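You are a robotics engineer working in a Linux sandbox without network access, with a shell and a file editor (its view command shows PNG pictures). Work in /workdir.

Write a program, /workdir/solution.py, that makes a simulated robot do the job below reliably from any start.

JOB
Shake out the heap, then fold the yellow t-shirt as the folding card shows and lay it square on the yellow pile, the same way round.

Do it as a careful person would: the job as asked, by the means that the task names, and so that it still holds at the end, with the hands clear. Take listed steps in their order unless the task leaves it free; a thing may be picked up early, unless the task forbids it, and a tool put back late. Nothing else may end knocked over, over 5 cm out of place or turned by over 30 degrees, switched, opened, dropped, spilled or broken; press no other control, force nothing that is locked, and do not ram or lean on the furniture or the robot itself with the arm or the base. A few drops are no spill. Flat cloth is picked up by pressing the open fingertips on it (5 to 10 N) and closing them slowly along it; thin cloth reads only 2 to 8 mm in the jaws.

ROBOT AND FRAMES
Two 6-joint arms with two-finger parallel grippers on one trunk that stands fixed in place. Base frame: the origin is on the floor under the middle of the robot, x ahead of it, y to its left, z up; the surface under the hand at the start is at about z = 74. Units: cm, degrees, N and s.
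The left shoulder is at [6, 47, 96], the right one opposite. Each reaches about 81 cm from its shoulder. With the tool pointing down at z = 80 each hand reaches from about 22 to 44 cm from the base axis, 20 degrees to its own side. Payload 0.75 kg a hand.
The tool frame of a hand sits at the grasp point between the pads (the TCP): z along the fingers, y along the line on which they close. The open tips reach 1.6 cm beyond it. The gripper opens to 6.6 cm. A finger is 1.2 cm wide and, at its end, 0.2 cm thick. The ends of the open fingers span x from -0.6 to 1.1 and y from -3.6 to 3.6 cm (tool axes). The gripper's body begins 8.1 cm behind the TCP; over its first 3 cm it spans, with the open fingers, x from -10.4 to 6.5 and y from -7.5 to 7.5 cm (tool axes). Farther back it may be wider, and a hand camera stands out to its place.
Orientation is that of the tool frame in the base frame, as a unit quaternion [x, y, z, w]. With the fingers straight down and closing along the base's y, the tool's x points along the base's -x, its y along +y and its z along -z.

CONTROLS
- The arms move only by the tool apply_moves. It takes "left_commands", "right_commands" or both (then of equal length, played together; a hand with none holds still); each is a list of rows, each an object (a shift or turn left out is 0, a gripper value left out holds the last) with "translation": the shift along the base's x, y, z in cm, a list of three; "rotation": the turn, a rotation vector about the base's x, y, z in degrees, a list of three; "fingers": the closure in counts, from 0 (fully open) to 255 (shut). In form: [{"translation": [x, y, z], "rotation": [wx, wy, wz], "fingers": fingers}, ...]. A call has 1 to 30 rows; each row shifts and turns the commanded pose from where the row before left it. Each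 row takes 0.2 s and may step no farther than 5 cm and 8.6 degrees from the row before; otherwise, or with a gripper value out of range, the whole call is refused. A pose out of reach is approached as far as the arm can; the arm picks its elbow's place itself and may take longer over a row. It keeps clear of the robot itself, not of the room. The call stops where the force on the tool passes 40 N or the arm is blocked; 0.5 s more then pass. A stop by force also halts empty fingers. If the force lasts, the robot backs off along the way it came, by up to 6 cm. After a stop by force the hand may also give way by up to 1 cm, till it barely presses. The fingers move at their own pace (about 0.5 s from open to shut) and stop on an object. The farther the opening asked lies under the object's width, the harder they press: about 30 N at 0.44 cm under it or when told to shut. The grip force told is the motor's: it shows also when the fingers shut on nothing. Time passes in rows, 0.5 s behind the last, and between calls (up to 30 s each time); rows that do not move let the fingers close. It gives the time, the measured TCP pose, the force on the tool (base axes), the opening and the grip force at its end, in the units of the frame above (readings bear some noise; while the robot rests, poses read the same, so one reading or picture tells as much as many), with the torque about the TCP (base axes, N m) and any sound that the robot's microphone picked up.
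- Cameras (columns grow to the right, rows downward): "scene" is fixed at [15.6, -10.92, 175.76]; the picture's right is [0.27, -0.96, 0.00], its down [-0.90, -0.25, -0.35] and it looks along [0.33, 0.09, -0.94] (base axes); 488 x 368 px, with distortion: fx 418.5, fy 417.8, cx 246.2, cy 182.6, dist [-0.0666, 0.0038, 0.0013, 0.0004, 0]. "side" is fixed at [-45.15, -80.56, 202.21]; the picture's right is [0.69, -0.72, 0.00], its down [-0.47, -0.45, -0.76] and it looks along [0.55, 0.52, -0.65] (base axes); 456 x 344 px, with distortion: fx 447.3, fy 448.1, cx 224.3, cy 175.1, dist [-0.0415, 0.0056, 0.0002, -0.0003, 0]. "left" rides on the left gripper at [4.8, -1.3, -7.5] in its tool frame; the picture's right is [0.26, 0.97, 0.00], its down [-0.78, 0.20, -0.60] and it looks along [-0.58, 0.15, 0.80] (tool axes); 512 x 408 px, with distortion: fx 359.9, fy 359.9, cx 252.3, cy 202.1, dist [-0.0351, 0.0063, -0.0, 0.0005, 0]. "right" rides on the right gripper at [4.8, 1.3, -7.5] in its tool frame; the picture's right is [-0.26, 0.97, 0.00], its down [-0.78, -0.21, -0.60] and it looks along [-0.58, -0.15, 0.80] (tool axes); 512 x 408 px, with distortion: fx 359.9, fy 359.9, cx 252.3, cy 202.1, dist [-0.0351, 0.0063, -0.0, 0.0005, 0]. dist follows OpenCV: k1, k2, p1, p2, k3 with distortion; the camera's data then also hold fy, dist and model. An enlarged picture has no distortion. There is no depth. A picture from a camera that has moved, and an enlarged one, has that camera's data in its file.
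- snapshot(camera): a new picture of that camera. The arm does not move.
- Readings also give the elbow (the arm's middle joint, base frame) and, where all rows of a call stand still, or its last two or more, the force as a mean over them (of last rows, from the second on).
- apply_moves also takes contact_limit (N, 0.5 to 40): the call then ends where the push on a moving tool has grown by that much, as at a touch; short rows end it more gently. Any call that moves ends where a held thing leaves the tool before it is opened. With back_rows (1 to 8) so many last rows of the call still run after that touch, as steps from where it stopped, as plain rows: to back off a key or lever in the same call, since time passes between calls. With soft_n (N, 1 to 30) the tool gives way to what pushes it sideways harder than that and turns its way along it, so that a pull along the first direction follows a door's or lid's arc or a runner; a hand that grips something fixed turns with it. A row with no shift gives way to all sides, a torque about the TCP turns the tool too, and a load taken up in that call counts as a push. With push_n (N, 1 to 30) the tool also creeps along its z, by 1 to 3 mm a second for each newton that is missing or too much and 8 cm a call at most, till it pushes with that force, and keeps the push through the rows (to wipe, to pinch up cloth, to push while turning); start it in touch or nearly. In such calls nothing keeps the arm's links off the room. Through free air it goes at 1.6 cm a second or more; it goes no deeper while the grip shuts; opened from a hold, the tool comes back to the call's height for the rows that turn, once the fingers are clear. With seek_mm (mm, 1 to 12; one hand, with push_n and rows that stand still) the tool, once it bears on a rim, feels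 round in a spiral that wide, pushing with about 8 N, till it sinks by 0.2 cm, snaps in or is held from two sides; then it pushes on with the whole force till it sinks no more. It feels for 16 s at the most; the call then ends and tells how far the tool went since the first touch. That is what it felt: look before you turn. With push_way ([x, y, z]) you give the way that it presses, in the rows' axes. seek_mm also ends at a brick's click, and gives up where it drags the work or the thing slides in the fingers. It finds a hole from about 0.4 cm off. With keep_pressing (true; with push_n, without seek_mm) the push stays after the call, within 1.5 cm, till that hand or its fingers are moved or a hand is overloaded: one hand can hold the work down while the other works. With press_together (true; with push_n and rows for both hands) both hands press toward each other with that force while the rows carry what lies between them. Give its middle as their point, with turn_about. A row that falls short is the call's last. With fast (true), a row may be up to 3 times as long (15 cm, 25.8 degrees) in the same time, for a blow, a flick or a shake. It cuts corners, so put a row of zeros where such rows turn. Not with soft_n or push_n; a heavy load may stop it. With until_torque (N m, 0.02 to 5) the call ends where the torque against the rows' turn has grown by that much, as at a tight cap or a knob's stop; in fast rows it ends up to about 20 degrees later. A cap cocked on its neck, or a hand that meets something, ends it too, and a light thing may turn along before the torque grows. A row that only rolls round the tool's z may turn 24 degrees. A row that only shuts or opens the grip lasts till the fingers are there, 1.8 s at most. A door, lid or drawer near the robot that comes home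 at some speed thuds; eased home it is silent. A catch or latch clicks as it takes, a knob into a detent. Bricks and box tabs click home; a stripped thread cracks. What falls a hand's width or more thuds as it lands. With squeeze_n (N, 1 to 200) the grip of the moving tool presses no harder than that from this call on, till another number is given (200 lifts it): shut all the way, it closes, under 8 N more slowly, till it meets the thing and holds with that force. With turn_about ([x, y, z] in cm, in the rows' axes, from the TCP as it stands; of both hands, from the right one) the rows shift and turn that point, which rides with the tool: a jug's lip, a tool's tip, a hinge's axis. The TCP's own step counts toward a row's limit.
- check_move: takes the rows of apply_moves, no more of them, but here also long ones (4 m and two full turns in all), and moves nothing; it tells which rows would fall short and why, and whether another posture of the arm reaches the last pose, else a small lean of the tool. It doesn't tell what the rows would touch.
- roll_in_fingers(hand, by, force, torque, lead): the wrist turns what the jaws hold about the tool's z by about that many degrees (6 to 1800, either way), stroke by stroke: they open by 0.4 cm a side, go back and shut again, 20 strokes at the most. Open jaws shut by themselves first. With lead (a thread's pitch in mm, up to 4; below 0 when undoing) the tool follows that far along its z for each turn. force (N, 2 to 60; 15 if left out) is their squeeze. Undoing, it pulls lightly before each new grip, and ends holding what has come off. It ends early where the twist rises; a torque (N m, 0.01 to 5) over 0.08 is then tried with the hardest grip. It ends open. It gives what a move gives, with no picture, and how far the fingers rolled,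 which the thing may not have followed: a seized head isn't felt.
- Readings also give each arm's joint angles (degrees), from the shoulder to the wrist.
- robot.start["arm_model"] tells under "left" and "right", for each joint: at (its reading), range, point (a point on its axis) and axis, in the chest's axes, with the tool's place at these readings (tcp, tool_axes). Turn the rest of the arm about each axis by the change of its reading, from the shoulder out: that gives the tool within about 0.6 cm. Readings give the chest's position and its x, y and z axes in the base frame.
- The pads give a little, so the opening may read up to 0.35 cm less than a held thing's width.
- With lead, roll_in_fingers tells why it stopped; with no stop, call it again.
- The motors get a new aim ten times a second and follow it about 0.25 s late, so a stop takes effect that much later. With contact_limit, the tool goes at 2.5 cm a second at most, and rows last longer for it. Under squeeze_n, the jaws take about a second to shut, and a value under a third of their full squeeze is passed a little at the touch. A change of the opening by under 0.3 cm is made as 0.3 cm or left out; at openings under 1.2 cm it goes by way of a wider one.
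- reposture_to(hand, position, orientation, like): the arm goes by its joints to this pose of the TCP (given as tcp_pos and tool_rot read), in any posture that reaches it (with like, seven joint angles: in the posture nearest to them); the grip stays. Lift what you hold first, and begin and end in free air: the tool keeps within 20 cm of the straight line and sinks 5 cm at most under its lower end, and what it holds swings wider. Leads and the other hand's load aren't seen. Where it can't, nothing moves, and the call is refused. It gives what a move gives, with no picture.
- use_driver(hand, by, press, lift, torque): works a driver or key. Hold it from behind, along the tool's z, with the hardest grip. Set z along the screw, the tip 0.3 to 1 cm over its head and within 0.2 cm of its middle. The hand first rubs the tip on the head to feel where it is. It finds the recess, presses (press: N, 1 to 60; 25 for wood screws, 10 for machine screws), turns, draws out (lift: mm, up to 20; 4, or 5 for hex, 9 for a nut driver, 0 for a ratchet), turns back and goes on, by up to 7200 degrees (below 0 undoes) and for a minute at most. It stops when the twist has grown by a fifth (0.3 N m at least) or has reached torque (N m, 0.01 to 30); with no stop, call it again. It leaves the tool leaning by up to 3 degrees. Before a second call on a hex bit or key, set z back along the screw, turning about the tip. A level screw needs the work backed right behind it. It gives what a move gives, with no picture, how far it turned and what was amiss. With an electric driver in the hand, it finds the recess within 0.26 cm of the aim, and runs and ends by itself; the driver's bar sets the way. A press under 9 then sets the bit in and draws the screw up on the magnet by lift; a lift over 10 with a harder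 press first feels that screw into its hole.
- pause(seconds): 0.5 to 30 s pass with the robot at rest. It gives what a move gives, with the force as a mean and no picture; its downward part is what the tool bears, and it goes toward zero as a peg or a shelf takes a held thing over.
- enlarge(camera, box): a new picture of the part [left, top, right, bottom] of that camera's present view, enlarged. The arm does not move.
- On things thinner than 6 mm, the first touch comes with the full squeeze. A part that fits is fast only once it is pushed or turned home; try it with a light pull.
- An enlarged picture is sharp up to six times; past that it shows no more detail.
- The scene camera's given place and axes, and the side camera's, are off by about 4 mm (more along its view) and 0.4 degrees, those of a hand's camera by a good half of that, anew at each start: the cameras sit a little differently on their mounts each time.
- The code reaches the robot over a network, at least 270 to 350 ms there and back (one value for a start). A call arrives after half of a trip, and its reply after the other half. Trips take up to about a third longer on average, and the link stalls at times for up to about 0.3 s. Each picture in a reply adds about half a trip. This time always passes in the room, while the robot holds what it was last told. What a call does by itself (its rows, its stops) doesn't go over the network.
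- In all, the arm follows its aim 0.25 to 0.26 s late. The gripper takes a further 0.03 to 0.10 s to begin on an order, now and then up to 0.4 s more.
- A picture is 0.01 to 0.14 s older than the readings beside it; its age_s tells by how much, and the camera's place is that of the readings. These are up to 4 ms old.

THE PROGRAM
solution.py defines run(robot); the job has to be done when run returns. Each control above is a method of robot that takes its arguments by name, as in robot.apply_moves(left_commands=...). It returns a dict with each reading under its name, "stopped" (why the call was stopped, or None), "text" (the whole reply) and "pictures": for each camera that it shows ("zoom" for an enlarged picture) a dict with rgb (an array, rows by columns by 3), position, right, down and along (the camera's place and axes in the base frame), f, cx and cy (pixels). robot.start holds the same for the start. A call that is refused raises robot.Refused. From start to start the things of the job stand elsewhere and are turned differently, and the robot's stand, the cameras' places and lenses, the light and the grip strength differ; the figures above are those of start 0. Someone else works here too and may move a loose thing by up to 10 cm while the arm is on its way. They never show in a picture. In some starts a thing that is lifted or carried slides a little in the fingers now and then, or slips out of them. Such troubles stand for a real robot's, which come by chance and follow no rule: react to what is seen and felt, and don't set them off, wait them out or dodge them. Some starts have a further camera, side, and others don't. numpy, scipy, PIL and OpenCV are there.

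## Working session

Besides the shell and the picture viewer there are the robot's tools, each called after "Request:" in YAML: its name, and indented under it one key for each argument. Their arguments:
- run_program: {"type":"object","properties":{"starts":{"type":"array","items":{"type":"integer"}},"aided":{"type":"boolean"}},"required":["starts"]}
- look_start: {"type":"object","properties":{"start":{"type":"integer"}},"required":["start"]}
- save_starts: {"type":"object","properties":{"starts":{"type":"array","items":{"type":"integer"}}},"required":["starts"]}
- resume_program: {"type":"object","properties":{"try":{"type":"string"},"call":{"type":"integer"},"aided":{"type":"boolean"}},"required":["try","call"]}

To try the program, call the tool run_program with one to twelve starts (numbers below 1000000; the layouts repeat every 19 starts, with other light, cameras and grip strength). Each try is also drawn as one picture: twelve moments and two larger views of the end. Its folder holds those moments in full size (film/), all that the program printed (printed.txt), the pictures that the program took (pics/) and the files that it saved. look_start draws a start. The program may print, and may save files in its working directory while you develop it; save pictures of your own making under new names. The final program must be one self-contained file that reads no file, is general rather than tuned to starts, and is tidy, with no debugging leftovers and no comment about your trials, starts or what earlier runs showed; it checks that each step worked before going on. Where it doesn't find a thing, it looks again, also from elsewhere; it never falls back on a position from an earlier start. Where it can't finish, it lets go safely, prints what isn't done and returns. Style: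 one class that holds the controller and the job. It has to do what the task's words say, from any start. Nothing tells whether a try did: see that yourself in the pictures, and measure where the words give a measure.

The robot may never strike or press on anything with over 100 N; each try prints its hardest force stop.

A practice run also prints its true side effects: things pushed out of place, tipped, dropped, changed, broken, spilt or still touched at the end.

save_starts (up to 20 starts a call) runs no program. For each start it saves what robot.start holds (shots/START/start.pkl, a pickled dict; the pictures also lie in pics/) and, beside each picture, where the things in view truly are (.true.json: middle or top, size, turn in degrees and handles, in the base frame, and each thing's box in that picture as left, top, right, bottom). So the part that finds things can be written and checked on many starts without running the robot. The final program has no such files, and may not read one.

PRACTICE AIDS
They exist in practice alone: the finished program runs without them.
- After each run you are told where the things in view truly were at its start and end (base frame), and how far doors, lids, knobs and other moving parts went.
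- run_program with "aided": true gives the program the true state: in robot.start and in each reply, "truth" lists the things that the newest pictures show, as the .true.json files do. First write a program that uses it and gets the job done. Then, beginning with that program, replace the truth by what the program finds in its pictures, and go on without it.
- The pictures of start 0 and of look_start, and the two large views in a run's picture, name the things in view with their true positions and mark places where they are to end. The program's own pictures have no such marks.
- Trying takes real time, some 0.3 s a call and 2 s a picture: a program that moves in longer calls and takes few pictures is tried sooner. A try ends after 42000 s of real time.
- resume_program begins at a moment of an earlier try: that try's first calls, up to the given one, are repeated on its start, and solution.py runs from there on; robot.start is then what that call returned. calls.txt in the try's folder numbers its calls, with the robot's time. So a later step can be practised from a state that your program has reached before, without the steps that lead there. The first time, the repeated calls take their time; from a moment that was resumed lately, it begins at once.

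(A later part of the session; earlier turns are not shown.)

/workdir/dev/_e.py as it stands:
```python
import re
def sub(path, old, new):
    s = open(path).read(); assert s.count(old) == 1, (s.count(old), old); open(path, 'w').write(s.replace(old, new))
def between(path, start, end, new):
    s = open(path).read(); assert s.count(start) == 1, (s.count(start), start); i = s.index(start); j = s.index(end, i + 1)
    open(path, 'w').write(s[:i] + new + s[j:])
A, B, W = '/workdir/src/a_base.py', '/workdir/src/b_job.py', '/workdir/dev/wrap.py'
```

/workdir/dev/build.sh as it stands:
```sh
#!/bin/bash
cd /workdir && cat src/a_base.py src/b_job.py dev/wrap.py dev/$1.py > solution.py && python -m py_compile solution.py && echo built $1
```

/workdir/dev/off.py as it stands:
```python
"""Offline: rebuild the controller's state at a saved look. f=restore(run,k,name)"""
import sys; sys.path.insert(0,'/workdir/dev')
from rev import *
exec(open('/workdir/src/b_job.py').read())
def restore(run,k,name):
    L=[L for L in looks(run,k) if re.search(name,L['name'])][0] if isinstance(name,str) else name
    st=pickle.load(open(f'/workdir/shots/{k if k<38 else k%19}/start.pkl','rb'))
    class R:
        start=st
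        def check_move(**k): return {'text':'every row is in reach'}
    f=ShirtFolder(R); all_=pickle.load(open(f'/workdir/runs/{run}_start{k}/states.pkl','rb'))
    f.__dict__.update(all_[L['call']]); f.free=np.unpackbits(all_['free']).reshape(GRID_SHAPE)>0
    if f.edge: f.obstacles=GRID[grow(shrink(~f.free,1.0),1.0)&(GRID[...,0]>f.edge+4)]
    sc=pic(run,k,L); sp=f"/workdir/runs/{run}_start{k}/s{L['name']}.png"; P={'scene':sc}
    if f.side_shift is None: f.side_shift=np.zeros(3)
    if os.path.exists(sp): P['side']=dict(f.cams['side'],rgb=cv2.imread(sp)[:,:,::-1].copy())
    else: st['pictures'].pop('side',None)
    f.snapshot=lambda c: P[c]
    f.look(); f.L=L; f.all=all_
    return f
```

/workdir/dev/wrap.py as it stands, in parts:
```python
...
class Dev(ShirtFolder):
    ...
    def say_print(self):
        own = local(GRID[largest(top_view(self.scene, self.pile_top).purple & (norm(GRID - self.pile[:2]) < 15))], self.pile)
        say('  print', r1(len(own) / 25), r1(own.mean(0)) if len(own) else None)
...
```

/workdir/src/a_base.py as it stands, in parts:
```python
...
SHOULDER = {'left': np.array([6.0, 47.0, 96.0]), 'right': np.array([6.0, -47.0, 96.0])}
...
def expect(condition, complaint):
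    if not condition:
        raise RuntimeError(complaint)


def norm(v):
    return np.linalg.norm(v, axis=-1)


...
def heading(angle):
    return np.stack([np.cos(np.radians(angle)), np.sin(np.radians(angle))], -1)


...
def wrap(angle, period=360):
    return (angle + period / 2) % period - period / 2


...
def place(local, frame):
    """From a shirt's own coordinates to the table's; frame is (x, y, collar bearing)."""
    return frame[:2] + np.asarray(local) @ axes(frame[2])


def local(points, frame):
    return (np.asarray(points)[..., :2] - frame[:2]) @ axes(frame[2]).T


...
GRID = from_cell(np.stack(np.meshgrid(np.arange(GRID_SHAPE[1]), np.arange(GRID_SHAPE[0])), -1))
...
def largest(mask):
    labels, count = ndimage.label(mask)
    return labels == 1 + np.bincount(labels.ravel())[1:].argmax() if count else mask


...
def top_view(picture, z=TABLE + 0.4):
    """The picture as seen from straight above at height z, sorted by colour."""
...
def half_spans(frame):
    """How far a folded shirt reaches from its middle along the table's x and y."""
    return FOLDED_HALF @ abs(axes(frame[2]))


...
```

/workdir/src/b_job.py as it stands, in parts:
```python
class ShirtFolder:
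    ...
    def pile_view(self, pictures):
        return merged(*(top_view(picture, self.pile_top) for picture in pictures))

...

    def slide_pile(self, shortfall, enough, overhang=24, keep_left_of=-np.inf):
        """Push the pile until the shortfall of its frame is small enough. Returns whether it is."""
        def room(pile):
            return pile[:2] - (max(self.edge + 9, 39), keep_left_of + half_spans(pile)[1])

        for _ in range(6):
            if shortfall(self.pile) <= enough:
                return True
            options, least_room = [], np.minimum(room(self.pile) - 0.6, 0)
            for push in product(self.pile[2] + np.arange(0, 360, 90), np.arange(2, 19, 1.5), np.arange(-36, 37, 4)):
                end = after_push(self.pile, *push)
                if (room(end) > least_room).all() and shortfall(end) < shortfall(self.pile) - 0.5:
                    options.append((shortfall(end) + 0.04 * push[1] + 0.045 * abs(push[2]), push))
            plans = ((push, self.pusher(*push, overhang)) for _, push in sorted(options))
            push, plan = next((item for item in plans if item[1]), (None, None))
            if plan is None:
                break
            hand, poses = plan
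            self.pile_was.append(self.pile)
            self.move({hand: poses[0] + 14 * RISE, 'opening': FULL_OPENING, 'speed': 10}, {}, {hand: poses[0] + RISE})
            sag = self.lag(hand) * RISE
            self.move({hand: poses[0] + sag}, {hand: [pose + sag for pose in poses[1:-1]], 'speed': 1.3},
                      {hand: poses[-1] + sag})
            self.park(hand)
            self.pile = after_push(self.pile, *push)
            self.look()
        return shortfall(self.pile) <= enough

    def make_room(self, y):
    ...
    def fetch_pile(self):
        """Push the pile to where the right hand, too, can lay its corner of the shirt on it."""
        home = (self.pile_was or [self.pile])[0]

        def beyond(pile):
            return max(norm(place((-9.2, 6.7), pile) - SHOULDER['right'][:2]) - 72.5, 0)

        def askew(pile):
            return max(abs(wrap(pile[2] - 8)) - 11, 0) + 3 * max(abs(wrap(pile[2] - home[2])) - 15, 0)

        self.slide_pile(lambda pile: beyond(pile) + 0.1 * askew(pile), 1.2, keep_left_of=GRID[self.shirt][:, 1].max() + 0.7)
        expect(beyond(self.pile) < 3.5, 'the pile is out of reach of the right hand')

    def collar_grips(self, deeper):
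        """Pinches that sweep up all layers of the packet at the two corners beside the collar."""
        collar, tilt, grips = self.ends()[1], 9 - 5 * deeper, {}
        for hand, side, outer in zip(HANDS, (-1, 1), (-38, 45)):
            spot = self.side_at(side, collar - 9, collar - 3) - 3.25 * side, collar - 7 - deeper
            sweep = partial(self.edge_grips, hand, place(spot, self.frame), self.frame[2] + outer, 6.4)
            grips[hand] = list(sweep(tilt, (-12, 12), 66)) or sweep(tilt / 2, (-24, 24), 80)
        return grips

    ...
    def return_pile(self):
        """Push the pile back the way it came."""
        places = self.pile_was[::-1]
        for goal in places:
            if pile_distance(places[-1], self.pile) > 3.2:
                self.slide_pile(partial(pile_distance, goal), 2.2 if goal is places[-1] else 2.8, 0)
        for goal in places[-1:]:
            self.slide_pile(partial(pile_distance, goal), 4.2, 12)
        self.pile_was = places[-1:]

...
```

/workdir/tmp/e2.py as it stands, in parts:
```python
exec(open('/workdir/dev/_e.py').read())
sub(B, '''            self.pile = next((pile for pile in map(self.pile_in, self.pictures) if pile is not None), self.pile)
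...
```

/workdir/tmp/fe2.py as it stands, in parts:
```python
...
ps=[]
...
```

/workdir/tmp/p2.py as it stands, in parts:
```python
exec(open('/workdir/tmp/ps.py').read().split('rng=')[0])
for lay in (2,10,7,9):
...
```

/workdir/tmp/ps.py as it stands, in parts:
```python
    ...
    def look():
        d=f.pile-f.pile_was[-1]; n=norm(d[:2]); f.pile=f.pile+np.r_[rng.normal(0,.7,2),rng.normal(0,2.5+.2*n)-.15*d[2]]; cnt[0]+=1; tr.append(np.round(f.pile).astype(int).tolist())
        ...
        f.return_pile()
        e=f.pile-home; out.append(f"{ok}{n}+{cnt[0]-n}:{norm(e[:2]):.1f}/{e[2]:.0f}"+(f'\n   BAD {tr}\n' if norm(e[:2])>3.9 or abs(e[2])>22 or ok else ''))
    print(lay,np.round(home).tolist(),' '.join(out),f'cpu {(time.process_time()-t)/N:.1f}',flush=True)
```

```bash
cd /workdir; cat > tmp/e3.py <<'EOF'
exec(open('/workdir/dev/_e.py').read())
sub(B, '''    def slide_pile(self, shortfall, enough, overhang=24, keep_left_of=-np.inf):
        """Push the pile until the shortfall of its frame is small enough. Returns whether it is."""
        def room(pile):
            return pile[:2] - (max(self.edge + 9, 39), keep_left_of + half_spans(pile)[1])

        for _ in range(6):
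            if shortfall(self.pile) <= enough:
                return True
''', '''    def slide_pile(self, shortfall, enough, overhang=24, nearest=39, keep_left_of=-np.inf):
        """Push the pile until the shortfall of its frame is small enough, or no push lessens it."""
        def room(pile):
            return pile[:2] - (max(self.edge + 9, nearest), keep_left_of + half_spans(pile)[1])

        for _ in range(6):
            if shortfall(self.pile) <= enough:
                return
''')
sub(B, '''            if plan is None:
                break
''', '''            if plan is None:
                return
''')
sub(B, '''            self.look()
        return shortfall(self.pile) <= enough
''', '''            self.look()
''')
between(B, '''        home = (self.pile_was or [self.pile])[0]''', '''    def collar_grips(''', '''        home, packet_end = (self.pile_was or [self.pile])[0], GRID[self.shirt][:, 1].max() + 0.7

        def beyond(pile):
            return max(norm(place((-9.2, 6.7), pile) - SHOULDER['right'][:2]) - 72.5, 0)

        def shortfall(pile):
            beside_packet = np.r_[pile[0], min(pile[1], packet_end + half_spans(pile)[1]), pile[2]]
            askew = max(abs(wrap(pile[2] - 8)) - 11, 0) + 3 * max(abs(wrap(pile[2] - home[2])) - 15, 0)
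            return beyond(pile) + 1.5 * beyond(beside_packet) + 0.1 * askew

        self.slide_pile(shortfall, 1.4, keep_left_of=packet_end)
        self.slide_pile(beyond, 2.5, nearest=36.5, keep_left_of=packet_end)
        expect(beyond(self.pile) < 3.5, 'the pile is out of reach of the right hand')

''')
sub(B, "2.2 if goal is places[-1] else 2.8, 0)", "2.2 if goal is places[-1] else 2.8, 0, min(goal[0], 39))")
sub(B, "self.slide_pile(partial(pile_distance, goal), 4.2, 12)", "self.slide_pile(partial(pile_distance, goal), 4.0, 12, min(goal[0], 39))")
P='/workdir/tmp/ps.py'
sub(P,'''f"{ok}{n}+''','''f"{ok}[{max(norm(place((-9.2, 6.7), at_) - SHOULDER['right'][:2]) - 72.5, 0):.1f}]{n}+''')
EOF
python tmp/e3.py;  (python tmp/ps.py 16 10 17 5 2 9 > tmp/p1.txt 2>&1 &  python tmp/ps.py 16 7 18 8 14 1 > tmp/p2.txt 2>&1; wait); cat tmp/p1.txt tmp/p2.txt
```

```text
10 [46.0, 31.0, 25.0] [0.7]2+3:0.2/-10 [0.4]3+4:0.9/-6 [0.0]3+3:0.9/-0 [0.6]2+3:1.4/-7 [0.0]3+3:0.9/-3 [0.0]3+4:1.4/0 [0.7]2+4:0.8/-10 [0.0]2+2:1.4/-4 [2.3]2+2:1.3/-2 [0.0]2+2:1.2/-6 [0.9]2+2:0.4/-3 [0.7]3+2:0.6/1 [0.0]2+2:1.0/-6 [0.2]2+2:1.0/-2 [0.0]3+3:1.3/-6 [0.2]4+5:1.6/5 cpu 0.8
17 [38.0, 35.0, -10.0] [0.5]1+1:1.7/-0 [1.1]1+1:0.7/13 [0.0]1+1:1.7/-3 [0.0]1+1:0.7/8 [0.0]1+1:0.3/4 [0.0]1+1:0.8/2 [0.0]3+1:3.7/9 [0.0]3+3:2.1/-3 [0.0]2+1:1.0/6 [0.0]1+2:0.3/-5 [0.7]1+3:1.3/4 [0.0]1+1:0.7/-5 [0.0]1+1:0.9/-2 [0.0]1+1:0.7/-3 [0.0]1+1:2.0/-3 [1.1]1+1:1.1/-5 cpu 0.4
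5 [46.0, 43.0, 1.0] [1.0]2+2:1.4/1 [0.9]3+4:1.0/3 [0.0]3+3:1.8/-5 [0.0]2+2:2.0/-6 [0.0]2+2:2.0/-0 [0.0]3+3:1.4/0 [0.0]3+5:1.1/-8 [0.5]2+2:0.8/-12 [0.0]2+2:0.4/8 [0.0]3+3:1.5/-0 [0.0]4+4:2.3/-4 [0.0]3+3:0.9/-2 [0.0]2+2:1.2/-5 [0.0]2+2:1.9/5 [0.0]3+4:0.5/0 [0.5]3+3:1.4/8 cpu 0.7
2 [51.0, 28.0, 18.0] [0.0]2+2:1.2/-3 [0.6]3+3:0.7/-4 [0.0]2+2:0.6/1 [0.0]3+2:0.5/2 [0.0]2+2:0.5/-12 [0.4]3+3:0.2/3 [0.1]2+2:0.6/-3 [0.0]3+2:1.7/7 [0.3]2+2:0.5/-8 [0.0]2+2:1.7/-1 [0.0]3+2:0.6/-3 [0.0]4+2:1.0/-7 [1.0]3+2:2.1/-3 [0.6]2+2:1.4/-6 [0.0]2+2:1.4/1 [0.0]2+2:0.8/-5 cpu 0.7
9 [51.0, 19.0, 8.0] [1.2]3+3:0.7/-3 [0.8]4+4:0.5/4 [0.0]3+3:0.9/0 [1.1]3+3:1.1/4 [0.0]3+3:1.0/1 [0.4]4+4:1.3/-3 [0.2]3+5:1.6/-1 [0.6]3+3:0.8/1 [0.0]3+3:1.0/-2 [0.0]3+1:3.0/-4 [0.0]3+3:0.5/-2 [0.0]3+3:1.9/0 [0.0]3+3:0.9/-5 [0.0]3+3:1.3/2 [0.0]4+4:0.4/-3 [1.0]3+3:2.1/-2 cpu 0.7
7 [53.0, 40.0, -10.0] [0.0]3+8:1.6/-7 [0.3]3+2:0.8/-2 [0.0]3+3:0.9/-4 [2.0]2+6:0.3/-7 [1.1]3+3:0.9/-13 [2.4]2+4:1.2/-9 [0.0]3+2:0.3/-2 [0.0]3+3:1.8/-3 [0.0]3+2:1.1/-10 [0.0]4+5:1.3/4 [0.0]3+3:0.9/0 [0.0]3+6:0.9/10 [0.0]3+2:1.9/-2 [0.0]2+2:1.1/-12 [0.5]2+2:1.8/3 [0.1]5+3:1.2/-3 cpu 1.5
18 [48.0, 33.0, -24.0] [0.1]2+3:2.8/2 [0.6]1+1:0.8/-8 [1.2]2+4:0.8/-7 [0.0]2+4:1.8/-1 [0.0]3+3:1.2/-1 [1.9]2+4:1.0/-12 [0.0]3+4:0.7/-10 [0.0]2+2:2.4/-1 [0.0]3+2:3.2/-3 [0.0]3+3:1.8/-5 [0.0]2+2:0.9/3 [0.2]3+4:1.7/-9 [0.0]2+4:3.6/6 [0.2]3+4:1.6/-12 [0.0]3+3:1.5/-5 [2.4]2+2:1.1/5 cpu 1.4
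8 [44.0, 31.0, 13.0] [1.2]2+2:0.9/-1 [1.5]3+2:1.7/-2 [0.0]2+2:1.0/-10 [0.0]2+2:1.4/1 [0.0]2+2:1.4/-1 [0.0]3+2:1.2/0 [0.0]3+2:0.4/1 [0.0]2+2:1.0/-5 [0.1]2+2:0.9/-4 [0.0]4+2:0.9/-2 [0.0]1+1:0.5/-10 [0.0]2+2:0.6/-3 [0.0]2+2:1.2/-5 [0.0]2+5:0.9/-4 [0.0]3+4:0.9/-3 [0.3]2+2:1.4/-2 cpu 0.5
14 [48.0, 21.0, 6.0] [0.0]3+3:1.4/-4 [0.0]3+3:1.3/7 [0.0]2+3:2.0/-3 [0.0]3+3:0.5/2 [0.1]3+3:1.9/-6 [0.6]3+3:0.8/4 [0.0]3+3:0.3/-2 [0.0]3+4:2.3/-2 [0.0]3+4:0.7/0 [0.0]5+4:1.1/-1 [1.1]2+2:1.1/-1 [0.0]3+3:0.5/6 [0.0]3+3:0.8/-3 [1.1]3+1:2.5/-10 [1.3]2+2:3.0/6 [0.3]3+3:1.6/-0 cpu 0.6
1 [47.0, 22.0, 10.0] [0.0]3+2:1.2/-9 [0.0]3+3:1.0/2 [0.8]3+1:0.6/-4 [0.0]3+2:2.1/-1 [0.0]3+1:0.7/-7 [0.0]3+2:2.2/-6 [0.0]3+3:1.3/-5 [0.0]3+1:2.9/-5 [0.4]3+3:1.0/-4 [0.0]3+3:2.6/3 [0.0]3+3:1.1/6 [0.0]4+3:0.7/-4 [0.0]3+3:0.8/1 [0.4]4+3:2.4/3 [0.0]3+3:1.8/-1 [0.4]3+3:1.8/-3 cpu 0.6
```

```bash
cd /workdir; cat > tmp/e4.py <<'EOF'
exec(open('/workdir/dev/_e.py').read())
sub(B, '''            for push in product(self.pile[2] + np.arange(0, 360, 90), np.arange(2, 19, 1.5), np.arange(-36, 37, 4)):''',
'''            ways = [way for way in self.pile[2] + np.arange(0, 360, 90) if self.pile[1] - 16 * heading(way)[1] > keep_left_of]
            for push in product(ways, np.arange(2, 19, 1.5), np.arange(-36, 37, 4)):''')
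sub(W, "own = local(GRID[largest(top_view(self.scene, self.pile_top).purple", "own = local(GRID[largest(self.pile_view(self.pictures).purple")
EOF
python tmp/e4.py; dev/build.sh v5; (python dev/mock2.py 2 & python dev/mock2.py 10; wait); for k in 2 10; do grep -h "##\|!!\|== end\|push \[\|side shift" tmp/mock/start$k/log.txt | cut -c1-200 | head -30; done
```

```text
built v5
  side shift [-0.37496537  0.87316368  0.        ] right -48.2
## attempt 0
  push [197.5, 11.0, -16.0, 24.0] left [67.1, 29.9, 75.1, 19.1, 6.0, 17.5]
  push [271.5, 5.0, 0.0, 24.0] left [39.8, 40.2, 75.1, 0.3, -12.0, 91.5]
!! EXPECT the shirt does not lie square on the pile
!! EXPECT the shirt does not lie smooth and face up on the pile
  push [91.5, 5.0, 0.0, 0.0] left [40.7, 7.8, 75.1, -0.3, 12.0, -88.5]
  push [1.5, 11.0, 16.0, 0.0] left [24.5, 22.8, 75.1, 4.0, 0.1, -178.5]
## DONE wall 42 pile off 0.0
== end call 268 wall 42 t 363.9
  side shift [ 0.66079576 -0.56906101  0.        ] right -44.400000000000006
## attempt 0
  push [204.5, 6.5, -16.0, 24.0] left [63.0, 32.4, 75.1, 10.9, 5.0, 24.5]
  push [278.5, 8.0, -8.0, 24.0] left [40.3, 43.0, 75.1, 1.8, -11.9, 98.5]
!! EXPECT the shirt does not lie square on the pile
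!! EXPECT the shirt does not lie smooth and face up on the pile
  push [90.5, 8.0, 8.0, 0.0] left [43.1, 7.5, 75.1, -0.1, 12.0, -89.5]
  push [8.5, 6.5, 16.0, 0.0] left [25.2, 21.3, 75.1, 4.0, 0.6, -171.5]
## DONE wall 41 pile off 0.0
== end call 268 wall 42 t 355.1
```

```bash
cd /workdir; cp src/a_base.py dev/a_base_v6.py; cp src/b_job.py dev/b_job_v6.py; cp dev/wrap.py dev/wrap_v6.py; dev/build.sh v5
```

```text
built v5
```

Request:
run_program:
  starts: [48,81,85,94,202,212,263,97,216,223,213,217]
  aided: true

```text
start 48: the program ran to its end; ended at 417 s after 213 calls; force stops 0; side effects: none; picture: runs/052_start48/film.png
truly, at the start (base frame, cm): yellow t-shirt middle [38.4, -1.9, 77.5], its own corners (two of the hem, then the upper outer ends) [[41.9, -7.3, 74.1], [36.3, -3.2, 74.1], [37.5, 8.7, 74.1], [41.8, 1.2, 74.1]], the middle of its top edge [40.3, 0.1, 81.6], 17% lying open; folded yellow t-shirt middle [46.0, 30.7, 77.1], turned -66.0 degrees; folded yellow t-shirt middle [46.7, 31.6, 75.0], turned -68.0 degrees; azurite box middle [37.7, -47.6, 75.7], turned -83.0 degrees; malachite box middle [28.5, -47.6, 75.7], turned -96.0 degrees; label feeder middle [53.6, -53.0, 77.7], turned -90.0 degrees
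truly, at the end (base frame, cm): yellow t-shirt middle [45.2, 30.2, 79.4], its own corners (two of the hem, then the upper outer ends) [[55.1, 37.7, 79.0], [59.4, 28.5, 79.3], [44.8, 32.1, 79.4], [47.0, 27.7, 79.1]], the middle of its top edge [55.9, 34.6, 78.9], 27% lying open; amethyst box middle [28.5, -57.8, 75.7], turned -85.0 degrees; brown carton left bottom flap middle [30.0, -73.5, 74.8], turned to 0.0 degrees (shut 90.0, open 0.0); brown carton front bottom flap middle [29.6, -77.0, 74.2], turned to 0.0 degrees (shut 90.0, open 0.0); pyrite box middle [37.7, -57.8, 75.7], turned -93.0 degrees; brown carton left wall middle [38.0, -73.5, 74.8], turned to 2.0 degrees (shut 90.0, open 0.0); malachite box middle [28.5, -47.6, 75.7], turned -96.0 degrees; brown carton middle [38.0, -77.0, 74.2], turned -90.0 degrees; azurite box middle [37.7, -47.6, 75.7], turned -83.0 degrees; brown carton back bottom flap middle [29.7, -91.0, 75.1], turned to 0.0 degrees (shut 90.0, open 0.0); brown carton left top flap middle [46.0, -73.5, 74.8], turned to 0.0 degrees (shut 90.0, open 0.0); brown carton front top flap middle [46.4, -77.0, 74.2], turned to 0.0 degrees (shut 90.0, open 0.0); brown carton back wall middle [38.0, -91.0, 75.1], turned to 178.0 degrees (shut 90.0, open 0.0)
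truly, parts that move: brown carton left bottom flap turns from 90 (shut) to 0 (open) degrees: 0 at the start, 0 to 0 on the way, 0 at the end; brown carton front bottom flap turns from 90 (shut) to 0 (open) degrees: 0 at the start, 0 to 0 on the way, 0 at the end; brown carton left wall turns from 90 (shut) to 0 (open) degrees: 2 at the start, 2 to 2 on the way, 2 at the end; brown carton left top flap turns from 90 (shut) to 0 (open) degrees: 0 at the start, 0 to 0 on the way, 0 at the end; brown carton back bottom flap turns from 90 (shut) to 0 (open) degrees: 0 at the start, 0 to 0 on the way, 0 at the end; brown carton front top flap turns from 90 (shut) to 0 (open) degrees: 0 at the start, 0 to 0 on the way, 0 at the end; brown carton back wall turns from 90 (shut) to 0 (open) degrees: 178 at the start, 178 to 178 on the way, 178 at the end

start 81: the program ran to its end; ended at 393 s after 214 calls; force stops 0; side effects: none; picture: runs/052_start81/film.png
truly, at the start (base frame, cm): yellow t-shirt middle [41.0, 1.0, 77.5], its own corners (two of the hem, then the upper outer ends) [[45.1, -4.0, 74.1], [39.1, -0.5, 74.1], [38.9, 11.5, 74.1], [44.0, 4.5, 74.1]], the middle of its top edge [42.6, 3.2, 81.6], 17% lying open; folded yellow t-shirt middle [46.2, 42.4, 77.1], turned -90.0 degrees
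truly, at the end (base frame, cm): yellow t-shirt middle [44.7, 42.4, 79.4], its own corners (two of the hem, then the upper outer ends) [[53.6, 43.4, 79.7], [56.9, 36.0, 79.2], [43.7, 44.3, 78.6], [45.8, 38.2, 79.5]], the middle of its top edge [55.3, 41.0, 78.8], 26% lying open; brown carton left bottom flap middle [35.0, -68.5, 74.8], turned to 0.0 degrees (shut 90.0, open 0.0); brown carton front bottom flap middle [34.6, -72.0, 74.2], turned to 0.0 degrees (shut 90.0, open 0.0); amethyst box middle [33.5, -52.8, 75.7], turned -85.0 degrees; brown carton left wall middle [43.0, -68.5, 74.8], turned to 2.0 degrees (shut 90.0, open 0.0); brown carton back bottom flap middle [34.6, -86.0, 75.1], turned to 0.0 degrees (shut 90.0, open 0.0); brown carton middle [43.0, -72.0, 74.2], turned -90.0 degrees; pyrite box middle [42.7, -52.8, 75.7], turned -93.0 degrees; malachite box middle [33.5, -42.6, 75.7], turned -96.0 degrees; brown carton back wall middle [43.0, -86.0, 75.1], turned to 178.0 degrees (shut 90.0, open 0.0); folded yellow t-shirt middle [45.6, 41.3, 77.1], turned -94.0 degrees; brown carton left top flap middle [51.0, -68.5, 74.8], turned to 0.0 degrees (shut 90.0, open 0.0); azurite box middle [42.7, -42.6, 75.7], turned -83.0 degrees; folded yellow t-shirt middle [45.6, 40.8, 75.0], turned -96.0 degrees
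truly, parts that move: brown carton left bottom flap turns from 90 (shut) to 0 (open) degrees: 0 at the start, 0 to 0 on the way, 0 at the end; brown carton left wall turns from 90 (shut) to 0 (open) degrees: 2 at the start, 2 to 2 on the way, 2 at the end; brown carton back bottom flap turns from 90 (shut) to 0 (open) degrees: 0 at the start, 0 to 0 on the way, 0 at the end; brown carton back wall turns from 90 (shut) to 0 (open) degrees: 178 at the start, 178 to 178 on the way, 178 at the end; brown carton left top flap turns from 90 (shut) to 0 (open) degrees: 0 at the start, 0 to 0 on the way, 0 at the end; brown carton front bottom flap turns from 90 (shut) to 0 (open) degrees: 0 at the start, 0 to 0 on the way, 0 at the end

start 85: the program ran to its end; ended at 46 s after 33 calls; force stops 0; side effects: none; picture: runs/052_start85/film.png
truly, at the start (base frame, cm): yellow t-shirt middle [48.5, -10.9, 77.5], its own corners (two of the hem, then the upper outer ends) [[50.7, -17.1, 74.1], [46.2, -11.8, 74.1], [50.0, -0.4, 74.1], [52.5, -8.7, 74.1]], the middle of its top edge [50.7, -9.4, 81.6], 17% lying open; folded yellow t-shirt middle [50.2, 18.7, 77.1], turned -83.0 degrees; malachite box middle [38.5, -57.6, 75.7], turned -96.0 degrees; folded yellow t-shirt middle [51.4, 19.7, 75.0], turned -86.0 degrees; azurite box middle [47.7, -57.6, 75.7], turned -83.0 degrees
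truly, at the end (base frame, cm): yellow t-shirt middle [48.5, -10.9, 77.5], its own corners (two of the hem, then the upper outer ends) [[50.7, -17.1, 74.1], [46.2, -11.8, 74.1], [50.0, -0.4, 74.1], [52.5, -8.7, 74.1]], the middle of its top edge [50.7, -9.4, 81.6], 17% lying open; amethyst box middle [38.5, -67.8, 75.7], turned -85.0 degrees; malachite box middle [38.5, -57.6, 75.7], turned -96.0 degrees; pyrite box middle [47.7, -67.8, 75.7], turned -93.0 degrees; brown carton left bottom flap middle [40.0, -83.5, 74.8], turned to 0.0 degrees (shut 90.0, open 0.0); azurite box middle [47.7, -57.6, 75.7], turned -83.0 degrees; brown carton front bottom flap middle [39.6, -87.0, 74.2], turned to 0.0 degrees (shut 90.0, open 0.0)
truly, parts that move: brown carton left bottom flap turns from 90 (shut) to 0 (open) degrees: 0 at the start, 0 to 0 on the way, 0 at the end; brown carton front bottom flap turns from 90 (shut) to 0 (open) degrees: 0 at the start, 0 to 0 on the way, 0 at the end
A step went wrong: the box must be [left, top, right, bottom].

start 94: the program ran to its end; ended at 445 s after 241 calls; force stops 0; side effects: none; picture: runs/052_start94/film.png
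truly, at the start (base frame, cm): yellow t-shirt middle [39.7, 5.2, 77.5], its own corners (two of the hem, then the upper outer ends) [[42.9, -0.4, 74.1], [37.6, 4.0, 74.1], [39.4, 15.9, 74.1], [43.2, 8.1, 74.1]], the middle of its top edge [41.7, 7.1, 81.6], 17% lying open; folded yellow t-shirt middle [47.5, 33.4, 77.1], turned -112.0 degrees; folded yellow t-shirt middle [48.5, 33.7, 75.0], turned -115.0 degrees; folding card middle [77.1, 22.8, 88.5], turned -94.0 degrees; malachite box middle [33.5, -42.6, 75.7], turned -96.0 degrees; azurite box middle [42.7, -42.6, 75.7], turned -83.0 degrees
truly, at the end (base frame, cm): yellow t-shirt middle [48.3, 35.2, 79.7], its own corners (two of the hem, then the upper outer ends) [[58.5, 35.0, 80.1], [57.1, 26.5, 79.7], [47.2, 34.8, 78.6], [42.0, 36.0, 78.7]], the middle of its top edge [60.1, 31.0, 78.6], 26% lying open; brown carton left bottom flap middle [35.0, -68.5, 74.8], turned to 0.0 degrees (shut 90.0, open 0.0); amethyst box middle [33.5, -52.8, 75.7], turned -85.0 degrees; brown carton front bottom flap middle [34.6, -72.0, 74.2], turned to 0.0 degrees (shut 90.0, open 0.0); brown carton left wall middle [43.0, -68.5, 74.8], turned to 2.0 degrees (shut 90.0, open 0.0); brown carton middle [43.0, -72.0, 74.2], turned -90.0 degrees; brown carton back bottom flap middle [34.6, -86.0, 75.1], turned to 0.0 degrees (shut 90.0, open 0.0); pyrite box middle [42.7, -52.8, 75.7], turned -93.0 degrees; malachite box middle [33.5, -42.6, 75.7], turned -96.0 degrees; brown carton back wall middle [43.0, -86.0, 75.1], turned to 178.0 degrees (shut 90.0, open 0.0); brown carton left top flap middle [51.0, -68.5, 74.8], turned to 0.0 degrees (shut 90.0, open 0.0); azurite box middle [42.7, -42.6, 75.7], turned -83.0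 degrees
truly, parts that move: brown carton left bottom flap turns from 90 (shut) to 0 (open) degrees: 0 at the start, 0 to 0 on the way, 0 at the end; brown carton front bottom flap turns from 90 (shut) to 0 (open) degrees: 0 at the start, 0 to 0 on the way, 0 at the end; brown carton left wall turns from 90 (shut) to 0 (open) degrees: 2 at the start, 2 to 2 on the way, 2 at the end; brown carton back bottom flap turns from 90 (shut) to 0 (open) degrees: 0 at the start, 0 to 0 on the way, 0 at the end; brown carton back wall turns from 90 (shut) to 0 (open) degrees: 178 at the start, 178 to 178 on the way, 178 at the end; brown carton left top flap turns from 90 (shut) to 0 (open) degrees: 0 at the start, 0 to 0 on the way, 0 at the end

start 202: the program ran to its end; ended at 963 s after 425 calls; force stops 0; side effects: club tee is still touched; picture: runs/052_start202/film.png
truly, at the start (base frame, cm): yellow t-shirt middle [43.2, 12.0, 77.5], its own corners (two of the hem, then the upper outer ends) [[46.9, 6.6, 74.1], [41.2, 10.6, 74.1], [42.0, 22.5, 74.1], [46.5, 15.2, 74.1]], the middle of its top edge [45.0, 14.0, 81.6], 17% lying open; folded yellow t-shirt middle [39.4, 39.2, 77.1], turned -90.0 degrees; folded yellow t-shirt middle [40.3, 39.5, 75.0], turned -93.0 degrees; folding card middle [70.9, 28.2, 88.5], turned -97.0 degrees; malachite box middle [28.5, -37.6, 75.7], turned -96.0 degrees
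truly, at the end (base frame, cm): yellow t-shirt middle [38.4, 0.3, 74.5], its own corners (two of the hem, then the upper outer ends) [[48.2, 10.7, 74.2], [22.4, 18.5, 77.6], [23.2, -15.5, 75.2], [65.7, -7.8, 74.1]], the middle of its top edge [40.9, -20.3, 74.5], 79% lying open; folded yellow t-shirt middle [39.4, 39.2, 77.1], turned -90.0 degrees; folding card middle [70.9, 28.2, 88.5], turned -97.0 degrees; folded yellow t-shirt middle [40.3, 39.5, 75.0], turned -93.0 degrees; malachite box middle [28.5, -37.6, 75.7], turned -96.0 degrees
A step went wrong: a part of the shirt is out of reach.
A step went wrong: a part of the shirt is out of reach.
A step went wrong: the shirt stays rumpled.
A step went wrong: the shirt stays rumpled.

start 212: the program ran to its end; ended at 91 s after 70 calls; force stops 0; side effects: none; picture: runs/052_start212/film.png
truly, at the start (base frame, cm): yellow t-shirt middle [44.9, -8.4, 77.5], its own corners (two of the hem, then the upper outer ends) [[47.4, -14.4, 74.1], [42.6, -9.3, 74.1], [45.9, 2.2, 74.1], [48.7, -5.9, 74.1]], the middle of its top edge [47.1, -6.7, 81.6], 17% lying open; folded yellow t-shirt middle [40.7, 22.7, 77.1], turned -85.0 degrees; folded yellow t-shirt middle [41.9, 23.5, 75.0], turned -87.0 degrees; azurite box middle [42.7, -52.6, 75.7], turned -83.0 degrees
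truly, at the end (base frame, cm): yellow t-shirt middle [44.9, -8.4, 77.5], its own corners (two of the hem, then the upper outer ends) [[47.4, -14.4, 74.1], [42.6, -9.3, 74.1], [45.9, 2.2, 74.1], [48.7, -5.9, 74.1]], the middle of its top edge [47.1, -6.7, 81.6], 17% lying open; amethyst box middle [33.5, -62.8, 75.7], turned -85.0 degrees; brown carton left bottom flap middle [35.0, -78.5, 74.8], turned to 0.0 degrees (shut 90.0, open 0.0); pyrite box middle [42.7, -62.8, 75.7], turned -93.0 degrees; brown carton front bottom flap middle [34.6, -82.0, 74.2], turned to 0.0 degrees (shut 90.0, open 0.0); azurite box middle [42.7, -52.6, 75.7], turned -83.0 degrees; brown carton left wall middle [43.0, -78.5, 74.8], turned to 2.0 degrees (shut 90.0, open 0.0)
truly, parts that move: brown carton left bottom flap turns from 90 (shut) to 0 (open) degrees: 0 at the start, 0 to 0 on the way, 0 at the end; brown carton front bottom flap turns from 90 (shut) to 0 (open) degrees: 0 at the start, 0 to 0 on the way, 0 at the end; brown carton left wall turns from 90 (shut) to 0 (open) degrees: 2 at the start, 2 to 2 on the way, 2 at the end
A step went wrong: the box must be [left, top, right, bottom].

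start 263: the program ran to its end; ended at 55 s after 40 calls; force stops 0; side effects: none; picture: runs/052_start263/film.png
truly, at the start (base frame, cm): yellow t-shirt middle [49.2, 9.1, 77.5], its own corners (two of the hem, then the upper outer ends) [[53.4, 4.1, 74.1], [47.3, 7.5, 74.1], [46.9, 19.4, 74.1], [52.1, 12.6, 74.1]], the middle of its top edge [50.8, 11.3, 81.6], 17% lying open; folded yellow t-shirt middle [44.1, 31.8, 77.1], turned -83.0 degrees; folded yellow t-shirt middle [45.3, 32.7, 75.0], turned -86.0 degrees; malachite box middle [33.5, -42.6, 75.7], turned -96.0 degrees; azurite box middle [42.7, -42.6, 75.7], turned -83.0 degrees; folding card middle [73.7, 20.7, 88.5], turned -101.0 degrees
truly, at the end (base frame, cm): yellow t-shirt middle [49.2, 9.1, 77.5], its own corners (two of the hem, then the upper outer ends) [[53.4, 4.1, 74.1], [47.3, 7.5, 74.1], [46.9, 19.4, 74.1], [52.1, 12.6, 74.1]], the middle of its top edge [50.8, 11.3, 81.6], 17% lying open; brown carton left bottom flap middle [35.0, -68.5, 74.8], turned to 0.0 degrees (shut 90.0, open 0.0); brown carton front bottom flap middle [34.6, -72.0, 74.2], turned to 0.0 degrees (shut 90.0, open 0.0); amethyst box middle [33.5, -52.8, 75.7], turned -85.0 degrees; brown carton left wall middle [43.0, -68.5, 74.8], turned to 2.0 degrees (shut 90.0, open 0.0); brown carton middle [43.0, -72.0, 74.2], turned -90.0 degrees; brown carton back bottom flap middle [34.6, -86.0, 75.1], turned to 0.0 degrees (shut 90.0, open 0.0); pyrite box middle [42.7, -52.8, 75.7], turned -93.0 degrees; malachite box middle [33.5, -42.6, 75.7], turned -96.0 degrees; brown carton back wall middle [43.0, -86.0, 75.1], turned to 178.0 degrees (shut 90.0, open 0.0); brown carton left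 top flap middle [51.0, -68.5, 74.8], turned to 0.0 degrees (shut 90.0, open 0.0); azurite box middle [42.7, -42.6, 75.7], turned -83.0 degrees
truly, parts that move: brown carton left wall turns from 90 (shut) to 0 (open) degrees: 2 at the start, 2 to 2 on the way, 2 at the end; brown carton left top flap turns from 90 (shut) to 0 (open) degrees: 0 at the start, 0 to 0 on the way, 0 at the end; brown carton left bottom flap turns from 90 (shut) to 0 (open) degrees: 0 at the start, 0 to 0 on the way, 0 at the end; brown carton front bottom flap turns from 90 (shut) to 0 (open) degrees: 0 at the start, 0 to 0 on the way, 0 at the end; brown carton back bottom flap turns from 90 (shut) to 0 (open) degrees: 0 at the start, 0 to 0 on the way, 0 at the end; brown carton back wall turns from 90 (shut) to 0 (open) degrees: 178 at the start, 178 to 178 on the way, 178 at the end
A step went wrong: the box must be [left, top, right, bottom].

start 97: the program ran to its end; ended at 882 s after 383 calls; force stops 0; side effects: club pile was pushed out of place; club tee is still touched; picture: runs/052_start97/film.png
truly, at the start (base frame, cm): yellow t-shirt middle [42.2, -2.9, 77.5], its own corners (two of the hem, then the upper outer ends) [[42.4, -9.4, 74.1], [39.8, -3.0, 74.1], [46.9, 6.6, 74.1], [46.7, -2.0, 74.1]], the middle of its top edge [44.8, -2.2, 81.6], 17% lying open; folded yellow t-shirt middle [51.1, 27.2, 77.1], turned -73.0 degrees; folded yellow t-shirt middle [52.0, 28.5, 75.0], turned -75.0 degrees; folding card middle [80.8, 4.2, 88.5], turned -105.0 degrees
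truly, at the end (base frame, cm): yellow t-shirt middle [39.6, -1.9, 75.3], its own corners (two of the hem, then the upper outer ends) [[38.7, -12.3, 75.8], [46.2, -10.9, 76.9], [38.1, -5.6, 76.1], [45.1, -4.3, 74.5]], the middle of its top edge [42.3, -14.2, 74.5], 25% lying open; folded yellow t-shirt middle [38.7, 21.8, 77.1], turned -74.0 degrees; folded yellow t-shirt middle [40.6, 23.2, 75.0], turned -79.0 degrees; folding card middle [80.8, 4.2, 88.5], turned -105.0 degrees; azurite box middle [42.7, -52.6, 75.7], turned -83.0 degrees
truly, parts that move: brown carton left bottom flap turns from 90 (shut) to 0 (open) degrees: 0 at the start, 0 to 0 on the way, 0 at the end; brown carton front bottom flap turns from 90 (shut) to 0 (open) degrees: 0 at the start, 0 to 0 on the way, 0 at the end; brown carton left wall turns from 90 (shut) to 0 (open) degrees: 2 at the start, 2 to 2 on the way, 2 at the end; brown carton left top flap turns from 90 (shut) to 0 (open) degrees: 0 at the start, 0 to 0 on the way, 0 at the end; brown carton front top flap turns from 90 (shut) to 0 (open) degrees: 0 at the start, 0 to 0 on the way, 0 at the end
A step went wrong: the fingers did not catch the cloth.
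A step went wrong: the shirt stays rumpled.

start 216: the program ran to its end; ended at 470 s after 240 calls; force stops 0; side effects: none; picture: runs/052_start216/film.png
truly, at the start (base frame, cm): yellow t-shirt middle [44.1, 7.4, 77.5], its own corners (two of the hem, then the upper outer ends) [[46.2, 1.2, 74.1], [41.8, 6.6, 74.1], [45.7, 17.9, 74.1], [48.1, 9.6, 74.1]], the middle of its top edge [46.4, 8.8, 81.6], 17% lying open; folded yellow t-shirt middle [52.7, 39.7, 77.1], turned -100.0 degrees; folded yellow t-shirt middle [53.7, 39.2, 75.0], turned -102.0 degrees; malachite box middle [38.5, -37.6, 75.7], turned -96.0 degrees
truly, at the end (base frame, cm): yellow t-shirt middle [51.7, 39.3, 79.6], its own corners (two of the hem, then the upper outer ends) [[59.8, 38.5, 78.9], [59.6, 28.6, 79.2], [53.3, 40.7, 78.6], [51.0, 38.7, 80.0]], the middle of its top edge [61.4, 34.3, 78.8], 27% lying open; brown carton left bottom flap middle [40.0, -63.5, 74.8], turned to 0.0 degrees (shut 90.0, open 0.0); brown carton front bottom flap middle [39.6, -67.0, 74.2], turned to 0.0 degrees (shut 90.0, open 0.0); brown carton back bottom flap middle [39.6, -81.0, 75.1], turned to 0.0 degrees (shut 90.0, open 0.0); amethyst box middle [38.5, -47.8, 75.7], turned -85.0 degrees; brown carton left wall middle [48.0, -63.5, 74.8], turned to 2.0 degrees (shut 90.0, open 0.0); brown carton back wall middle [48.0, -81.0, 75.1], turned to 178.0 degrees (shut 90.0, open 0.0); pyrite box middle [47.7, -47.8, 75.7], turned -93.0 degrees
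truly, parts that move: brown carton left bottom flap turns from 90 (shut) to 0 (open) degrees: 0 at the start, 0 to 0 on the way, 0 at the end; brown carton back bottom flap turns from 90 (shut) to 0 (open) degrees: 0 at the start, 0 to 0 on the way, 0 at the end; brown carton left wall turns from 90 (shut) to 0 (open) degrees: 2 at the start, 2 to 2 on the way, 2 at the end; brown carton back wall turns from 90 (shut) to 0 (open) degrees: 178 at the start, 178 to 178 on the way, 178 at the end; brown carton front bottom flap turns from 90 (shut) to 0 (open) degrees: 0 at the start, 0 to 0 on the way, 0 at the end; brown carton left top flap turns from 90 (shut) to 0 (open) degrees: 0 at the start, 0 to 0 on the way, 0 at the end; brown carton front top flap turns from 90 (shut) to 0 (open) degrees: 0 at the start, 0 to 0 on the way, 0 at the end

start 223: the program ran to its end; ended at 412 s after 220 calls; force stops 0; side effects: none; picture: runs/052_start223/film.png
truly, at the start (base frame, cm): yellow t-shirt middle [48.4, -2.7, 77.5], its own corners (two of the hem, then the upper outer ends) [[52.3, -7.9, 74.1], [46.4, -4.1, 74.1], [46.8, 7.8, 74.1], [51.5, 0.6, 74.1]], the middle of its top edge [50.1, -0.6, 81.6], 17% lying open; folded yellow t-shirt middle [46.1, 20.3, 77.1], turned -83.0 degrees; folded yellow t-shirt middle [47.3, 21.4, 75.0], turned -85.0 degrees; malachite box middle [38.5, -57.6, 75.7], turned -96.0 degrees; azurite box middle [47.7, -57.6, 75.7], turned -83.0 degrees
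truly, at the end (base frame, cm): yellow t-shirt middle [44.1, 20.7, 79.7], its own corners (two of the hem, then the upper outer ends) [[55.0, 25.3, 79.0], [57.0, 18.9, 78.8], [45.7, 25.1, 79.0], [43.7, 18.7, 79.1]], the middle of its top edge [54.3, 22.9, 80.4], 26% lying open; amethyst box middle [38.5, -67.8, 75.7], turned -85.0 degrees; malachite box middle [38.5, -57.6, 75.7], turned -96.0 degrees; brown carton left bottom flap middle [40.0, -83.5, 74.8], turned to 0.0 degrees (shut 90.0, open 0.0); pyrite box middle [47.7, -67.8, 75.7], turned -93.0 degrees; brown carton front bottom flap middle [39.6, -87.0, 74.2], turned to 0.0 degrees (shut 90.0, open 0.0); azurite box middle [47.7, -57.6, 75.7], turned -83.0 degrees; brown carton left wall middle [48.0, -83.5, 74.8], turned to 2.0 degrees (shut 90.0, open 0.0)
truly, parts that move: brown carton left bottom flap turns from 90 (shut) to 0 (open) degrees: 0 at the start, 0 to 0 on the way, 0 at the end; brown carton front bottom flap turns from 90 (shut) to 0 (open) degrees: 0 at the start, 0 to 0 on the way, 0 at the end; brown carton left wall turns from 90 (shut) to 0 (open) degrees: 2 at the start, 2 to 2 on the way, 2 at the end; brown carton left top flap turns from 90 (shut) to 0 (open) degrees: 0 at the start, 0 to 0 on the way, 0 at the end

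start 213: the program ran to its end; ended at 362 s after 187 calls; force stops 0; side effects: none; picture: runs/052_start213/film.png
truly, at the start (base frame, cm): yellow t-shirt middle [39.3, -1.8, 77.5], its own corners (two of the hem, then the upper outer ends) [[40.6, -8.1, 74.1], [36.9, -2.3, 74.1], [42.3, 8.4, 74.1], [43.6, -0.1, 74.1]], the middle of its top edge [41.7, -0.6, 81.6], 17% lying open; folded yellow t-shirt middle [37.4, 36.2, 77.1], turned -85.0 degrees; folded yellow t-shirt middle [38.6, 37.1, 75.0], turned -87.0 degrees; folding card middle [67.6, 3.0, 88.5], turned -74.0 degrees; malachite box middle [28.5, -47.6, 75.7], turned -96.0 degrees; azurite box middle [37.7, -47.6, 75.7], turned -83.0 degrees
truly, at the end (base frame, cm): yellow t-shirt middle [37.3, 36.5, 79.6], its own corners (two of the hem, then the upper outer ends) [[47.2, 38.7, 78.8], [49.4, 31.3, 79.1], [36.3, 36.7, 78.6], [37.4, 33.0, 79.5]], the middle of its top edge [48.3, 37.4, 79.5], 27% lying open; amethyst box middle [28.5, -57.8, 75.7], turned -85.0 degrees; brown carton left bottom flap middle [30.0, -73.5, 74.8], turned to 0.0 degrees (shut 90.0, open 0.0); brown carton front bottom flap middle [29.6, -77.0, 74.2], turned to 0.0 degrees (shut 90.0, open 0.0); pyrite box middle [37.7, -57.8, 75.7], turned -93.0 degrees; brown carton left wall middle [38.0, -73.5, 74.8], turned to 2.0 degrees (shut 90.0, open 0.0); malachite box middle [28.5, -47.6, 75.7], turned -96.0 degrees; brown carton middle [38.0, -77.0, 74.2], turned -90.0 degrees; azurite box middle [37.7, -47.6, 75.7], turned -83.0 degrees; brown carton back bottom flap middle [29.6, -91.0, 75.1], turned to 0.0 degrees (shut 90.0, open 0.0); brown carton left top flap middle [46.0, -73.5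, 74.8], turned to 0.0 degrees (shut 90.0, open 0.0); folded yellow t-shirt middle [38.2, 36.1, 77.1], turned -88.0 degrees; brown carton front top flap middle [46.4, -77.0, 74.2], turned to 0.0 degrees (shut 90.0, open 0.0); brown carton back wall middle [38.0, -91.0, 75.1], turned to 178.0 degrees (shut 90.0, open 0.0); folded yellow t-shirt middle [39.1, 36.1, 75.0], turned -90.0 degrees
truly, parts that move: brown carton left bottom flap turns from 90 (shut) to 0 (open) degrees: 0 at the start, 0 to 0 on the way, 0 at the end; brown carton front bottom flap turns from 90 (shut) to 0 (open) degrees: 0 at the start, 0 to 0 on the way, 0 at the end; brown carton left wall turns from 90 (shut) to 0 (open) degrees: 2 at the start, 2 to 2 on the way, 2 at the end; brown carton back bottom flap turns from 90 (shut) to 0 (open) degrees: 0 at the start, 0 to 0 on the way, 0 at the end; brown carton left top flap turns from 90 (shut) to 0 (open) degrees: 0 at the start, 0 to 0 on the way, 0 at the end; brown carton front top flap turns from 90 (shut) to 0 (open) degrees: 0 at the start, 0 to 0 on the way, 0 at the end; brown carton back wall turns from 90 (shut) to 0 (open) degrees: 178 at the start, 178 to 178 on the way, 178 at the end

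start 217: the program ran to its end; ended at 931 s after 417 calls; force stops 0; side effects: club tee is still touched; picture: runs/052_start217/film.png
truly, at the start (base frame, cm): yellow t-shirt middle [35.3, -5.7, 77.5], its own corners (two of the hem, then the upper outer ends) [[36.0, -12.1, 74.1], [32.9, -5.9, 74.1], [39.3, 4.2, 74.1], [39.7, -4.4, 74.1]], the middle of its top edge [37.8, -4.7, 81.6], 17% lying open; azurite box middle [37.7, -47.6, 75.7], turned -83.0 degrees; malachite box middle [28.5, -47.6, 75.7], turned -96.0 degrees; folded yellow t-shirt middle [44.0, 32.8, 77.1], turned -76.0 degrees; folded yellow t-shirt middle [45.1, 34.1, 75.0], turned -79.0 degrees
truly, at the end (base frame, cm): yellow t-shirt middle [26.8, -14.8, 75.4], its own corners (two of the hem, then the upper outer ends) [[29.3, 11.1, 75.0], [38.9, -7.3, 75.2], [32.6, -33.8, 74.6], [34.2, -11.6, 74.2]], the middle of its top edge [20.1, -30.8, 75.6], 36% lying open; folded yellow t-shirt middle [45.4, 34.4, 75.0], turned -73.0 degrees; folded yellow t-shirt middle [44.9, 34.5, 77.1], turned -69.0 degrees; amethyst box middle [28.5, -57.8, 75.7], turned -85.0 degrees; brown carton left bottom flap middle [30.0, -73.5, 74.8], turned to 0.0 degrees (shut 90.0, open 0.0); brown carton front bottom flap middle [29.6, -77.0, 74.2], turned to 0.0 degrees (shut 90.0, open 0.0); pyrite box middle [37.7, -57.8, 75.7], turned -93.0 degrees; brown carton left wall middle [38.0, -73.5, 74.8], turned to 2.0 degrees (shut 90.0, open 0.0); malachite box middle [28.5, -47.6, 75.7], turned -96.0 degrees; brown carton middle [38.0, -77.0, 74.2], turned -90.0 degrees; azurite box middle [37.7, -47.6, 75.7], turned -83.0 degrees; brown carton left top flap middle [46.0,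 -73.5, 74.8], turned to 0.0 degrees (shut 90.0, open 0.0); brown carton back bottom flap middle [29.7, -91.0, 75.1], turned to 0.0 degrees (shut 90.0, open 0.0); fossil leaflet middle [49.9, 25.5, 53.3], turned -90.0 degrees; brown carton front top flap middle [46.4, -77.0, 74.2], turned to 0.0 degrees (shut 90.0, open 0.0); brown carton back wall middle [38.0, -91.0, 75.1], turned to 178.0 degrees (shut 90.0, open 0.0)
truly, parts that move: brown carton left bottom flap turns from 90 (shut) to 0 (open) degrees: 0 at the start, 0 to 0 on the way, 0 at the end; brown carton front bottom flap turns from 90 (shut) to 0 (open) degrees: 0 at the start, 0 to 0 on the way, 0 at the end; brown carton left wall turns from 90 (shut) to 0 (open) degrees: 2 at the start, 2 to 2 on the way, 2 at the end; brown carton back bottom flap turns from 90 (shut) to 0 (open) degrees: 0 at the start, 0 to 0 on the way, 0 at the end; brown carton left top flap turns from 90 (shut) to 0 (open) degrees: 0 at the start, 0 to 0 on the way, 0 at the end; brown carton back wall turns from 90 (shut) to 0 (open) degrees: 178 at the start, 178 to 178 on the way, 178 at the end; brown carton front top flap turns from 90 (shut) to 0 (open) degrees: 0 at the start, 0 to 0 on the way, 0 at the end
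A step went wrong: the shirt slipped from the fingers.
A step went wrong: the shirt does not lie smooth and face up on the pile.
```

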